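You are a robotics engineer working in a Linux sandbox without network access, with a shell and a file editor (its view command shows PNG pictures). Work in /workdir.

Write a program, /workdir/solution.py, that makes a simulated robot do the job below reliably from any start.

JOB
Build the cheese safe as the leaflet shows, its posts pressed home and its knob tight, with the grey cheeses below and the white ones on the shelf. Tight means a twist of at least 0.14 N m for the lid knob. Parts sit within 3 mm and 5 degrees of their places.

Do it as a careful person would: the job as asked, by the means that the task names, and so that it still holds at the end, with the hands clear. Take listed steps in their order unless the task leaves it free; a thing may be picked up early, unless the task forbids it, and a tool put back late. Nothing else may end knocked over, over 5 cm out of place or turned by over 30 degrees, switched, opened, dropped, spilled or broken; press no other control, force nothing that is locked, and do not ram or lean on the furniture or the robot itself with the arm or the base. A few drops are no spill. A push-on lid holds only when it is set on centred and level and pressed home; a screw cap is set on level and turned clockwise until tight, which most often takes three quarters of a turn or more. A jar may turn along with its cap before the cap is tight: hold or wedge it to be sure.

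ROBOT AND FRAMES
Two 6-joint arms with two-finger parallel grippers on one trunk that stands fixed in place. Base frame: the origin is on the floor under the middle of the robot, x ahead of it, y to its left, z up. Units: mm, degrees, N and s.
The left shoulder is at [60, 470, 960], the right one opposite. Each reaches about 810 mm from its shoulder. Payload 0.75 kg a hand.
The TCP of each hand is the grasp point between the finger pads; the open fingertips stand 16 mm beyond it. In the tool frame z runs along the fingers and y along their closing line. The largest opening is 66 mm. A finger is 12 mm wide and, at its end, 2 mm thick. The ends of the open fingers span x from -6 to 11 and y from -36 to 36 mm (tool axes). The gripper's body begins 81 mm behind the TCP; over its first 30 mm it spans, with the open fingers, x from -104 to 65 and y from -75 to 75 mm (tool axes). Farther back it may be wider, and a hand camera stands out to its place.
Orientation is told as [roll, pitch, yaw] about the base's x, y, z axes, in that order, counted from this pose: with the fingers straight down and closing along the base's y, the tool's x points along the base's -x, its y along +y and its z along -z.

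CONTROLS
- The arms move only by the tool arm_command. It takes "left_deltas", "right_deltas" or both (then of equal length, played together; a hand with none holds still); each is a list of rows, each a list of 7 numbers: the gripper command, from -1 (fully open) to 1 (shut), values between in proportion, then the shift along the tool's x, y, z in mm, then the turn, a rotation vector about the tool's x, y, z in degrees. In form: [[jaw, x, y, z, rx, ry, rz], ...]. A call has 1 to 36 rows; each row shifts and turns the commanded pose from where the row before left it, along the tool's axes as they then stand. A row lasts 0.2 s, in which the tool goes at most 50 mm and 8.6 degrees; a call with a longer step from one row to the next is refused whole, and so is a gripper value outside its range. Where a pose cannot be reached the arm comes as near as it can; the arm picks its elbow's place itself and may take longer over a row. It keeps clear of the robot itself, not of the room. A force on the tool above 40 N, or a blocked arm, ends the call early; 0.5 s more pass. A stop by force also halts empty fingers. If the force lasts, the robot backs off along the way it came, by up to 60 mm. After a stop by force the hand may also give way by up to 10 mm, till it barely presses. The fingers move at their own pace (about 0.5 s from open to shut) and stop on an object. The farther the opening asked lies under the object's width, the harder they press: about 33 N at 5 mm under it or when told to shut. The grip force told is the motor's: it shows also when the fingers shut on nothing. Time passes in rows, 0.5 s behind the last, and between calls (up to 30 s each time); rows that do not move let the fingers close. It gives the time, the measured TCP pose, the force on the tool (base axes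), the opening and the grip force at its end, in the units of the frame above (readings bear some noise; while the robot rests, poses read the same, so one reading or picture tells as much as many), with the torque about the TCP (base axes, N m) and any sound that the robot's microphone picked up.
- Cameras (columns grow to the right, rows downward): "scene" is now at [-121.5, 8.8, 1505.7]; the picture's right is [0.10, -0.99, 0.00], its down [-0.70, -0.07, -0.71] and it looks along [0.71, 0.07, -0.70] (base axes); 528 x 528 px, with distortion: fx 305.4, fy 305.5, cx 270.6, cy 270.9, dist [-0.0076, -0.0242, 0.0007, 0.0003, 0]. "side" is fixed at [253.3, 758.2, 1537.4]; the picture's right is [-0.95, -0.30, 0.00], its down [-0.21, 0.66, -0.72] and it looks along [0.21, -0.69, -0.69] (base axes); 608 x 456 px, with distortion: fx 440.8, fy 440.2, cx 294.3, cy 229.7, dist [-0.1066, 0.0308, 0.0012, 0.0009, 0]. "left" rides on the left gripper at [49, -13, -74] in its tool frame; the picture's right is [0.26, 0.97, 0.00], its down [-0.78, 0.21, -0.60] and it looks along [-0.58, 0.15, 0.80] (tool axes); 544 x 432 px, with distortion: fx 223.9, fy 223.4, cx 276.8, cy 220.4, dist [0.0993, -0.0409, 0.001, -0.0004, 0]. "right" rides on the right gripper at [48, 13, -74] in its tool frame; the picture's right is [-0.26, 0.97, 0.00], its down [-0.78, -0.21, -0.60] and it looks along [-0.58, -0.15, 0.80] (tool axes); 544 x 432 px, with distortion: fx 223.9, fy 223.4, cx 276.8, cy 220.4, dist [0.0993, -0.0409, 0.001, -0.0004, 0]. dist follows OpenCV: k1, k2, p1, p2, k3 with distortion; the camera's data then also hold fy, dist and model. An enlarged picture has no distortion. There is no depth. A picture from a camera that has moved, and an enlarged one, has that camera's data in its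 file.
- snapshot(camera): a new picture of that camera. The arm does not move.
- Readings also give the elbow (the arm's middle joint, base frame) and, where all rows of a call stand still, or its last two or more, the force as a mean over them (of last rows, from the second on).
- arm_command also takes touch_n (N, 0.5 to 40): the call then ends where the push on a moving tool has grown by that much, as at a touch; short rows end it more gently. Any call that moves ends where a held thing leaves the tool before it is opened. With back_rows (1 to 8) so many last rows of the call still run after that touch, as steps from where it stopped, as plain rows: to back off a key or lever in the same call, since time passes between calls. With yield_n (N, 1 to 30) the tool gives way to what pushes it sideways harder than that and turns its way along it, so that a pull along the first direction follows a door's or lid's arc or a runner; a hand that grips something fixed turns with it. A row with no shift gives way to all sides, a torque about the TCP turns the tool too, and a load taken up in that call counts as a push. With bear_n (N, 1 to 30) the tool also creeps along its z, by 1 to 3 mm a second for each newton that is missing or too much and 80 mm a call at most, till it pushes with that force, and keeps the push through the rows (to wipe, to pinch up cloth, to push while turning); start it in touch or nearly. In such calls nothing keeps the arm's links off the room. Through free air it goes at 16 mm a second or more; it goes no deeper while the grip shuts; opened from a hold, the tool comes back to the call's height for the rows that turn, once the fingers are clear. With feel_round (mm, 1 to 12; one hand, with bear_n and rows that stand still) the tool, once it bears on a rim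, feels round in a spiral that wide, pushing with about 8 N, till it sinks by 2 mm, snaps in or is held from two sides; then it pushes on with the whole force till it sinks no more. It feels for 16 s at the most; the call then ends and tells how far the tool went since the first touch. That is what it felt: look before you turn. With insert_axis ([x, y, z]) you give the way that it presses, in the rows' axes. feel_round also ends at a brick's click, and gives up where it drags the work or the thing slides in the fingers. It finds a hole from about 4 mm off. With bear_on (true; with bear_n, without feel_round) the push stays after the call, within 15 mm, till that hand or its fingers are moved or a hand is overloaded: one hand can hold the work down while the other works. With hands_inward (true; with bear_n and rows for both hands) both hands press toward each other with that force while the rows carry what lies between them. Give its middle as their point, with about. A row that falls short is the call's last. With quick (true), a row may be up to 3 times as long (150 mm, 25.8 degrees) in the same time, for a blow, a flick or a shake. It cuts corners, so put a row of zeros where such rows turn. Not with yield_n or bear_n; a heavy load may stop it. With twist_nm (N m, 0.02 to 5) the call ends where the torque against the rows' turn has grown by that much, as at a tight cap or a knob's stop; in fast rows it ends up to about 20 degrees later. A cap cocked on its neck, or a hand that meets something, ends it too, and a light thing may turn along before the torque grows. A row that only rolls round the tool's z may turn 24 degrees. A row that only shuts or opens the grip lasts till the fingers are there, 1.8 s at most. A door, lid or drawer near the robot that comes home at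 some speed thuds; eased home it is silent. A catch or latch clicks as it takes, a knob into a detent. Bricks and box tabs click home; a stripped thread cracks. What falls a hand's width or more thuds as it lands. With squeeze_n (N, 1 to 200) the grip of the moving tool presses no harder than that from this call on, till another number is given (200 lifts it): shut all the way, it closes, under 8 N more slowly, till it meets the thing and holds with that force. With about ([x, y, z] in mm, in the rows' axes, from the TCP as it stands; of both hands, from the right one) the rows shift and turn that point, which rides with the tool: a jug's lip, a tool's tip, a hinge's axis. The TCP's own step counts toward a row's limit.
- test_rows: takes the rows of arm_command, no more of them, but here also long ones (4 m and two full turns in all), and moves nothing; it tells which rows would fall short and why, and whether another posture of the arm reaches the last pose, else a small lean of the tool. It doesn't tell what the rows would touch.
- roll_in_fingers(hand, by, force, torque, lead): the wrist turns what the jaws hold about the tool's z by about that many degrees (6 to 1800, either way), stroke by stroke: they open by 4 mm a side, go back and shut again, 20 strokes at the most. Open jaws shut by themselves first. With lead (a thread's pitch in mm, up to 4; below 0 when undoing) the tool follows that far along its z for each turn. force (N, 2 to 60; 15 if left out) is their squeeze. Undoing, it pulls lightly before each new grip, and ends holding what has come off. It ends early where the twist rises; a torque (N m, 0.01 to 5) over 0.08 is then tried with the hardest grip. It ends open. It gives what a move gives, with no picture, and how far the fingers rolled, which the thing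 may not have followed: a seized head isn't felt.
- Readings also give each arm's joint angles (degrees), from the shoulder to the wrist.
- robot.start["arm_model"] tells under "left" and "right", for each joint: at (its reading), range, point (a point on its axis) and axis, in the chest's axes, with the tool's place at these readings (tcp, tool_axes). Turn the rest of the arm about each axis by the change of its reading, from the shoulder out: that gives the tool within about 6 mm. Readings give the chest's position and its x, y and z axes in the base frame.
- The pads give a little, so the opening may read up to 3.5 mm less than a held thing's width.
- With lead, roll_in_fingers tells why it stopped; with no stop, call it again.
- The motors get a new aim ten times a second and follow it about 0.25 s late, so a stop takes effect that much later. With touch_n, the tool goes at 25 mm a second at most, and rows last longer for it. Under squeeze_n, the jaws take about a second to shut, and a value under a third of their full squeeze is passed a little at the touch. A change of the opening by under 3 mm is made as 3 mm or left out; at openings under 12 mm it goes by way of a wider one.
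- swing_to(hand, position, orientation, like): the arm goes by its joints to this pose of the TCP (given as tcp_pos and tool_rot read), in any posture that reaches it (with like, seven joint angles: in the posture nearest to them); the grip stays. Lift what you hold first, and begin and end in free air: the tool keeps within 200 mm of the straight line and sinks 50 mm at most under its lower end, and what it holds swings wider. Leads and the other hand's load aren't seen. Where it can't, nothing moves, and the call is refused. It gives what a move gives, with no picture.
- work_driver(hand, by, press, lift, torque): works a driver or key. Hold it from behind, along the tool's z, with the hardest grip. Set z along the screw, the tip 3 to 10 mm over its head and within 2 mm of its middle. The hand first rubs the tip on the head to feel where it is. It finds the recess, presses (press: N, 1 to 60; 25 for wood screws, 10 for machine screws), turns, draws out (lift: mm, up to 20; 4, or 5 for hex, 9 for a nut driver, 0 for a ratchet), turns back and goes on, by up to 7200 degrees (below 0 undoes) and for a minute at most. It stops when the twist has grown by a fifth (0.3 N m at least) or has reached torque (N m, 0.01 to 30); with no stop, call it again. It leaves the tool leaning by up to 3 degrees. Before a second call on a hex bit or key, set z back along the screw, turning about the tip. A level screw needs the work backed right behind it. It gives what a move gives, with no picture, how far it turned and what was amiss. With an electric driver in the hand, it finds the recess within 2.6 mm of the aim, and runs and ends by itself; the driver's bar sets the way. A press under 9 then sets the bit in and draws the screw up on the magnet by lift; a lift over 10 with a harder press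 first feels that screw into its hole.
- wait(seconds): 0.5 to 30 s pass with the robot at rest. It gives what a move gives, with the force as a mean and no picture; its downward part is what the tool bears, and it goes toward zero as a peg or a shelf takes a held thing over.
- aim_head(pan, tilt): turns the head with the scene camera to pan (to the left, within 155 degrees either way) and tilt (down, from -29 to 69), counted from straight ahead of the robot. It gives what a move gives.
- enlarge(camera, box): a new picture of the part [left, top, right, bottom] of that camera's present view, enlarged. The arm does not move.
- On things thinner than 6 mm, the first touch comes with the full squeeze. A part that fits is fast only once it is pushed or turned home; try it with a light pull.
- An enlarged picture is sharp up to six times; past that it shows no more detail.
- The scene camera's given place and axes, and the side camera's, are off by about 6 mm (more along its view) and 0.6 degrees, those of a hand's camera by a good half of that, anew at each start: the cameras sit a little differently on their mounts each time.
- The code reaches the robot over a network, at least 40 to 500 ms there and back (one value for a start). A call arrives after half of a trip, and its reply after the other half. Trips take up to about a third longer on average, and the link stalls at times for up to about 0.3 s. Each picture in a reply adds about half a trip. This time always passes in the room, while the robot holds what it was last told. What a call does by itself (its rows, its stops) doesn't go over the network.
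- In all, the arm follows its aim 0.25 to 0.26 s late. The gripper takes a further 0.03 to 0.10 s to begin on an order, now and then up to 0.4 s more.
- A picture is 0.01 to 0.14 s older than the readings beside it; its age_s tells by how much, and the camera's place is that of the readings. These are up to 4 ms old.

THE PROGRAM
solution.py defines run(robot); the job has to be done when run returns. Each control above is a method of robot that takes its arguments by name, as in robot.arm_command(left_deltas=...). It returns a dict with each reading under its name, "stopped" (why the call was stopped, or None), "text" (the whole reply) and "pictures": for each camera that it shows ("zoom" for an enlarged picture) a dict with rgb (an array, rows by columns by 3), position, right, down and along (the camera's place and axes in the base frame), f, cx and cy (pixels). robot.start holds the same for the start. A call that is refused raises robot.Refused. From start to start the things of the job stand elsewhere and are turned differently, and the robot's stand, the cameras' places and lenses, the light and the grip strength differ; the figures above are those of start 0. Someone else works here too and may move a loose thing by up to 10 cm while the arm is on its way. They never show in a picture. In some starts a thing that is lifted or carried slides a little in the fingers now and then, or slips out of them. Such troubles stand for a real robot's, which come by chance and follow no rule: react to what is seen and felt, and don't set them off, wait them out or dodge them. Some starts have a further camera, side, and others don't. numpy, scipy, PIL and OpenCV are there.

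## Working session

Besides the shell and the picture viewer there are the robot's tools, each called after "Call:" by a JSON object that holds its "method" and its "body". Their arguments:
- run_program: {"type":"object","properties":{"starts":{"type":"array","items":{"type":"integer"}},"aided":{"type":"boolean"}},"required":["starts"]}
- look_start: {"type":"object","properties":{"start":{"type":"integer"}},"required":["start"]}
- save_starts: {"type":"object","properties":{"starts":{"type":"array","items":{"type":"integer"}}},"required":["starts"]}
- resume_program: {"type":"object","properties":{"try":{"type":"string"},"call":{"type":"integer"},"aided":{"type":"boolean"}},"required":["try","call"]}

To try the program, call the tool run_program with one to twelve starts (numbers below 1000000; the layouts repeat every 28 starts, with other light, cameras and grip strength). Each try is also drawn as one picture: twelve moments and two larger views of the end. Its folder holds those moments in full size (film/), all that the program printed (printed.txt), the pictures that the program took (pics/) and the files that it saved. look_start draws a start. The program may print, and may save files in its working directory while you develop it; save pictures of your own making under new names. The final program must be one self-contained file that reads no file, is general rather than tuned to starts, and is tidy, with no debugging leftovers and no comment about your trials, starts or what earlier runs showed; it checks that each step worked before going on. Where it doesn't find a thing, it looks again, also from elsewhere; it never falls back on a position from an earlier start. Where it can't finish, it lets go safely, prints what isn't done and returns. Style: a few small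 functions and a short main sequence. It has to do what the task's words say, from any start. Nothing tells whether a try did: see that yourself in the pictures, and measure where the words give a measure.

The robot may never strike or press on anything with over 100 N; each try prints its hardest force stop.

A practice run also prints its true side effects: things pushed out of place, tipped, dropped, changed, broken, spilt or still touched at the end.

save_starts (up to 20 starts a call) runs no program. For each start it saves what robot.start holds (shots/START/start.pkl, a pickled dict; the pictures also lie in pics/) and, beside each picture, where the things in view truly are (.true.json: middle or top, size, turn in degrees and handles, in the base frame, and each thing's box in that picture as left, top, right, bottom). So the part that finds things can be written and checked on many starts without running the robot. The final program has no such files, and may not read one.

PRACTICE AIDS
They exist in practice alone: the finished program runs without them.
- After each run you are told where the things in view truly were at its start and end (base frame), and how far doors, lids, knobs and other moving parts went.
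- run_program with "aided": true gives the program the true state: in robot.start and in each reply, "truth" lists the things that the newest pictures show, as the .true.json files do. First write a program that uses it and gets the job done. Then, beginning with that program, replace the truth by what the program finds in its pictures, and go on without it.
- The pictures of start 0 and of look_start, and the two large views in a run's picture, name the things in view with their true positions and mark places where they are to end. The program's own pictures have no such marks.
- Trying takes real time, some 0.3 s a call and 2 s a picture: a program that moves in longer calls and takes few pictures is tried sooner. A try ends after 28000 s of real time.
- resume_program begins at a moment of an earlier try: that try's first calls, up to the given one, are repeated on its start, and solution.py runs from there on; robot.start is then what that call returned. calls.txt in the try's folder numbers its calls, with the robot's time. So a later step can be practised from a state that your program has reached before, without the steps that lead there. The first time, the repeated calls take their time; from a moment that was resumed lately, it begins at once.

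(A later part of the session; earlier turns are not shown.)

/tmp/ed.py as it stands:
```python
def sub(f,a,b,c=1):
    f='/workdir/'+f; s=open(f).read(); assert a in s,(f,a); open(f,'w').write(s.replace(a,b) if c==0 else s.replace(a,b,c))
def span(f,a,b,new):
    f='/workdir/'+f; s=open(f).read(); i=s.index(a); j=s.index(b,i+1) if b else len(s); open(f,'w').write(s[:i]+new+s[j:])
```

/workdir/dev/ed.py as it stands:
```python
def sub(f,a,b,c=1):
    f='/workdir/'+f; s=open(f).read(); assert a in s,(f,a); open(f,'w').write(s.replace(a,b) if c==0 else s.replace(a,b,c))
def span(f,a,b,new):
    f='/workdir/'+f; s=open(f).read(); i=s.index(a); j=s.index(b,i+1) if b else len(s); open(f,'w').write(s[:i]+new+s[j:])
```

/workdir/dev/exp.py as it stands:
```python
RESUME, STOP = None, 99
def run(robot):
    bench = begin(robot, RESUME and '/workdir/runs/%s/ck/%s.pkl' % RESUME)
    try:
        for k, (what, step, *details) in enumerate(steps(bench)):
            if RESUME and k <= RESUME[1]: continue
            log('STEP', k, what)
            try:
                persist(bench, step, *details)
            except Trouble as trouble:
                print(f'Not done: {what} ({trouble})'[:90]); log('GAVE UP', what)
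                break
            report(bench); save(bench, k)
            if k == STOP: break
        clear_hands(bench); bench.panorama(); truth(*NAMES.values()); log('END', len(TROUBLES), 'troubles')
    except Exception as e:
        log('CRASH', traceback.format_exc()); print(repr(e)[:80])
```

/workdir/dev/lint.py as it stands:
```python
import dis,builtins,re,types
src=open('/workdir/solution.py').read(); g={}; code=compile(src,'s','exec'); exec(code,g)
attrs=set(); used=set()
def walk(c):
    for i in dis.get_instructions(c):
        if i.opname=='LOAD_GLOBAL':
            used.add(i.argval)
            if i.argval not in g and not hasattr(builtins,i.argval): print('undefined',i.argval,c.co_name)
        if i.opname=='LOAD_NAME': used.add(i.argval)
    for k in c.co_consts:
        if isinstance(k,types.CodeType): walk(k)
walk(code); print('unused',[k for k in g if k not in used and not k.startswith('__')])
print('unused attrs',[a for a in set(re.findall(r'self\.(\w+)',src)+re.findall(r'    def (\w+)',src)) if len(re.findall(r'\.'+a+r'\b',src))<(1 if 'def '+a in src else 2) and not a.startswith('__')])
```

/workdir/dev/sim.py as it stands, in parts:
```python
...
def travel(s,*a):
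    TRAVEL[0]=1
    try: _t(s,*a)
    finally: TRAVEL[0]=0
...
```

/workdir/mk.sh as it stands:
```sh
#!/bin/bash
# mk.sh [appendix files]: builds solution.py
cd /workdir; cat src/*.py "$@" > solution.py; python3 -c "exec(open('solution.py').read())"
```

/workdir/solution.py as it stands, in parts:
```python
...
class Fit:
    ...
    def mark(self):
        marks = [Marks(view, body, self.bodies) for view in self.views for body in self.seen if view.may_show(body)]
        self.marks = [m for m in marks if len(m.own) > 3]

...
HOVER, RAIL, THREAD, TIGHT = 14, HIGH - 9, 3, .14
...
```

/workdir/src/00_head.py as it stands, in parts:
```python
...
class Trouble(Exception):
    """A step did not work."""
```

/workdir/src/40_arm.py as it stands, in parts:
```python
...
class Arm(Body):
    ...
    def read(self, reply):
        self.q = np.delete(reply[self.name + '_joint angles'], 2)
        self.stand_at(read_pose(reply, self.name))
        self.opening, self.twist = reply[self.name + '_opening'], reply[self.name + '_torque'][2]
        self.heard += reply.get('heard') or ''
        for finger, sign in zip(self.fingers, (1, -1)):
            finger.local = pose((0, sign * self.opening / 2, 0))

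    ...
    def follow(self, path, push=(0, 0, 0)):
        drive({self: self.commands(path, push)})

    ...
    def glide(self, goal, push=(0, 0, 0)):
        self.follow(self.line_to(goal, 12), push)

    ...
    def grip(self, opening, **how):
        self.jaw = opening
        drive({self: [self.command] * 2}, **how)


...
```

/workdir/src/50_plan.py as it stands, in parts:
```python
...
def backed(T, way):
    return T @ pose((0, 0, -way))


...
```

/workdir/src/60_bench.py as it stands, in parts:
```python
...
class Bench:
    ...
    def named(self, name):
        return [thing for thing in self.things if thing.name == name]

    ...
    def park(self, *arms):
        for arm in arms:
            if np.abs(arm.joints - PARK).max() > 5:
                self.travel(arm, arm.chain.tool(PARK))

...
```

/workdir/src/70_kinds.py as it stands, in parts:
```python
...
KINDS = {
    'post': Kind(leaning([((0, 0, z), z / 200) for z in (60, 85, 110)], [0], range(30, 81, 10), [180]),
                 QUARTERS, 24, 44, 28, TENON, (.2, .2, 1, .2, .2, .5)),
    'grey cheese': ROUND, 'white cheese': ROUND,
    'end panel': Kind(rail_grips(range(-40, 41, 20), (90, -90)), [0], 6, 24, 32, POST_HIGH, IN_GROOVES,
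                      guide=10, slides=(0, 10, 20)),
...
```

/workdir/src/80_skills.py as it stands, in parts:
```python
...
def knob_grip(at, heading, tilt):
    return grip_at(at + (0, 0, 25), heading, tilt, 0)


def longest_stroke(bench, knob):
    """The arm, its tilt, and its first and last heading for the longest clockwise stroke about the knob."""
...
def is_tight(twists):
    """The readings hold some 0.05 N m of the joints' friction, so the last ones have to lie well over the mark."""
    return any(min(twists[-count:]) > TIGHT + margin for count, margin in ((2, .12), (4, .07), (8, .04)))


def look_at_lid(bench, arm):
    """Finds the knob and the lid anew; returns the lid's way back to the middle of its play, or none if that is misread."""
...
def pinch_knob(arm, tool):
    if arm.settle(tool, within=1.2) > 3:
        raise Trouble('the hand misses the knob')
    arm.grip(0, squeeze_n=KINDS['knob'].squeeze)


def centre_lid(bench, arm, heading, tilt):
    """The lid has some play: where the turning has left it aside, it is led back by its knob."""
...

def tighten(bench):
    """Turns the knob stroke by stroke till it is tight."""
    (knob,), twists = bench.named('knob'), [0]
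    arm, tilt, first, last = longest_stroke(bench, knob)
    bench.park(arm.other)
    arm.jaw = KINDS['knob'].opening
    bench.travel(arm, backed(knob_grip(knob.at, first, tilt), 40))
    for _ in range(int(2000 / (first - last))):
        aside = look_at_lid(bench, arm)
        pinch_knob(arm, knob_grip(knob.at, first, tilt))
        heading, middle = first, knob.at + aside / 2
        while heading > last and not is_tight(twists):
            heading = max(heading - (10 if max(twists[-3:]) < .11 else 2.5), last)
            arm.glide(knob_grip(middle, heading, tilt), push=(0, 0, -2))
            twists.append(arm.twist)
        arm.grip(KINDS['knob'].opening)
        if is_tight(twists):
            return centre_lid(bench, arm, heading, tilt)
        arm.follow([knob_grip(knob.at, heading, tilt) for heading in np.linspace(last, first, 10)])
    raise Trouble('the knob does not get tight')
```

```bash
cd /workdir && python3 - <<'E'
exec(open('dev/ed.py').read())
S='src/80_skills.py'
span(S,'def tighten(bench):',None,'''def turn_knob(arm, middle, tilt, first, last, twists):
    """One stroke. Its middle gives way to where the knob holds the hand, lest the safe be dragged. Returns the hand's poses."""
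    heading, stroke = first, [arm.hand.pose]
    while heading > last and not is_tight(twists):
        step = 10 if max(twists[-3:]) < .11 else 2.5
        heading = max(heading - step, last)
        goal = knob_grip(middle, heading, tilt)
        arm.glide(goal, push=(0, 0, -2))
        middle = middle + (.25 + step / 25) * (arm.hand.at - goal[:3, 3]) * (1, 1, 0)
        stroke.append(arm.hand.pose)
        twists.append(arm.twist)
    return stroke, heading


def tighten(bench):
    """Turns the knob stroke by stroke till it is tight."""
    (knob,), twists = bench.named('knob'), [0]
    arm, tilt, first, last = longest_stroke(bench, knob)
    bench.park(arm.other)
    arm.jaw = KINDS['knob'].opening
    bench.travel(arm, backed(knob_grip(knob.at, first, tilt), 40))
    for _ in range(int(2000 / (first - last))):
        look_at_lid(bench, arm)
        pinch_knob(arm, knob_grip(knob.at, first, tilt))
        stroke, heading = turn_knob(arm, knob.at, tilt, first, last, twists)
        arm.grip(KINDS['knob'].opening)
        if is_tight(twists):
            return centre_lid(bench, arm, heading, tilt)
        arm.follow(stroke[::-1])
    raise Trouble('the knob does not get tight')
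''')
sub(S,"Returns the hand's poses.","")
sub(S,'''"""One stroke. Its middle gives way to where the knob holds the hand, lest the safe be dragged. """''','''"""One stroke, whose middle gives way to where the knob holds the hand, so that the safe is not dragged.

    Returns the hand's way and its last heading.
    """''')
sub('dev/exp.py',"RESUME, STOP = None, 99","RESUME, STOP = ('032_start147', 17), 99")
E
sed -n 120,170p dev/debug.py; grep -n "CHECKPOINT 17" runs/032*/log.txt; ./mk.sh dev/debug.py dev/exp.py && python3 dev/lint.py
```

```text
for _n in ('line_up', 'sink', 'set_on_stud'): traced(_n, lambda out, *a: (log('REL', out, a[2:], rel(a[1])), near_truth(a[1])))
def near_truth(plan):
    c = carry(plan.thing.pose, plan.thing.shape.bounds.mean(0)); ts = [t for t in SPY.truth or [] if NAMES.get(t['name']) == plan.thing.name]; tb = [t for t in SPY.truth or [] if NAMES.get(t['name']) == 'base']
    if ts and tb:
        t = min(ts, key=lambda t: np.linalg.norm(t['centre'] - c)); B = plan.place.line()[-2].pose
        log('   TRUE in base', carry(inverse(true_pose(tb[0])[1]), t['centre']).round(1), 'tilt', t['tilt'], 'yaw', wrap(t['yaw'] - tb[0]['yaw'], 90), '| believed', carry(inverse(B), c).round(1), '| base', tb[0]['centre'], tb[0]['yaw'], B[:3, 3].round(1))
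traced('leave', lambda out, bench, plan: (log('LEFT', plan.thing.name, rel(plan), 'sits', sits(plan.thing, plan.place, 2)), near_truth(plan)))
for _n in ('grasp', 'press_home', 'put_in', 'withdraw', 'put_back', 'centre_lid'): traced(_n)
traced('look_at_lid', lambda out, bench, arm: log('LID', step_of(inverse(bench.base.pose) @ bench.named('lid')[0].pose), [(t['centre'], t['yaw']) for t in SPY.truth or [] if NAMES.get(t['name']) in ('base', 'lid')]))
traced('find', lambda T, bench, view, name, *a: log('FOUND', name, None if T is None else (T[:3, 3].round(), round(yaw_of(T)), round(lean_of(T))), [t['centre'] for t in SPY.truth or [] if NAMES.get(t['name']) == name]))
_panorama = Bench.panorama
def panorama(bench):
    v = _panorama(bench); os.makedirs('pano', exist_ok=True)
    if SPY.truth: SPY.snapshot(camera='scene')
    pickle.dump(dict(name='scene', rgb=cv2.imencode('.png', v.rgb[..., ::-1])[1], f=v.f, cx=v.axis[0], cy=v.axis[1], T=v.pose, truth=SPY.truth, bodies=[(b.name, b.pose, b.parent.name) for b in bench.things]), open('pano/%04d.pkl' % v.n, 'wb'))
    return v
Bench.panorama = panorama
def trouble_init(s, *a):
    Exception.__init__(s, *a); log('TROUBLE', *a, '@', '<'.join(f.name for f in traceback.extract_stack()[-2:-9:-1] if f.name not in ('wrapper', 'follow', 'run', 'persist', '<module>'))); TROUBLES.append(1)
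TROUBLES = []
Trouble.__init__ = trouble_init
_tight = is_tight
def is_tight(twists):
    if len(twists) != is_tight.n: is_tight.n = len(twists); log('TWIST', twists[-1])
    return _tight(twists)
is_tight.n = 0
runs/032_start141/log.txt:1783:1409 2127.5 CHECKPOINT 17 call 1409
runs/032_start145/log.txt:1501:1138 2116.1 CHECKPOINT 17 call 1138
runs/032_start146/log.txt:1683:1313 2432.0 CHECKPOINT 17 call 1313
runs/032_start147/log.txt:1934:1446 1857.0 CHECKPOINT 17 call 1446
runs/032_start151/log.txt:1605:1251 1770.8 CHECKPOINT 17 call 1251
runs/032_start152/log.txt:1652:1248 1852.8 CHECKPOINT 17 call 1248
runs/032_start158/log.txt:2015:1612 2315.0 CHECKPOINT 17 call 1612
runs/032_start159/log.txt:1516:1113 1738.2 CHECKPOINT 17 call 1113
runs/032_start162/log.txt:2138:1709 2632.7 CHECKPOINT 17 call 1709
unused ['run', 'LOG']
unused attrs ['part', 'wrapper', 'worth', 'clear', 'call']
```

Call:
{"method": "resume_program", "body": {"try": "032_start147", "call": 1446, "aided": true}}

```text
start 147: the program ran to its end; ended at 2229 s after 284 calls; force stops 0; side effects: none; picture: runs/036_start147/film.png
truly, at the start (base frame, mm): cheese safe base middle [560.0, 30.0, 805.0], turned -90.0 degrees; end panel middle [596.0, 250.0, 848.0], turned -90.0 degrees; long panel middle [665.0, 280.0, 848.0], turned -90.0 degrees; end panel middle [596.0, -190.0, 848.0], turned -90.0 degrees; long panel middle [665.0, -220.0, 848.0], turned -90.0 degrees; slatted shelf middle [475.0, 395.0, 805.0], turned 0.0 degrees; grey goat cheese middle [510.0, 200.0, 800.0], turned -90.0 degrees; grey goat cheese middle [452.0, 291.0, 800.0], turned -4.0 degrees; white goat cheese middle [422.0, 200.0, 800.0], turned -90.0 degrees; white goat cheese middle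 [532.0, 269.0, 800.0], turned 87.0 degrees; cheese safe lid middle [468.0, -265.0, 797.0], turned -90.0 degrees; corner post middle [405.0, 120.0, 857.0], turned -180.0 degrees; corner post middle [405.0, 60.0, 857.0], turned -180.0 degrees; corner post middle [405.0, 0.0, 857.0], turned -180.0 degrees; corner post middle [405.0, -60.0, 857.0], turned -180.0 degrees; lid knob middle [605.0, -345.0, 802.0], turned 180.0 degrees
truly, at the end (base frame, mm): cheese safe base middle [536.0, 39.0, 805.0], turned -74.0 degrees; end panel middle [511.0, 127.0, 890.0], turned 16.0 degrees; long panel middle [599.0, 57.0, 890.0], turned -74.0 degrees; end panel middle [562.0, -47.0, 890.0], turned -164.0 degrees; long panel middle [474.0, 21.0, 890.0], turned -74.0 degrees; slatted shelf middle [536.0, 39.0, 915.0], turned -73.0 degrees; grey goat cheese middle [524.0, 83.0, 842.0], turned 16.0 degrees; grey goat cheese middle [549.0, -5.0, 842.0], turned -80.0 degrees; white goat cheese middle [550.0, -3.0, 915.0], turned -66.0 degrees; white goat cheese middle [524.0, 83.0, 915.0], turned 20.0 degrees; cheese safe lid middle [536.0, 40.0, 961.0], turned -75.0 degrees; corner post middle [572.0, 149.0, 883.0], turned -73.0 degrees; corner post middle [447.0, 112.0, 883.0], turned -74.0 degrees; corner post middle [501.0, -70.0, 883.0], turned 105.0 degrees; corner post middle [626.0, -33.0, 883.0], turned 106.0 degrees; lid knob middle [536.0, 40.0, 983.0], turned 172.0 degrees
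```

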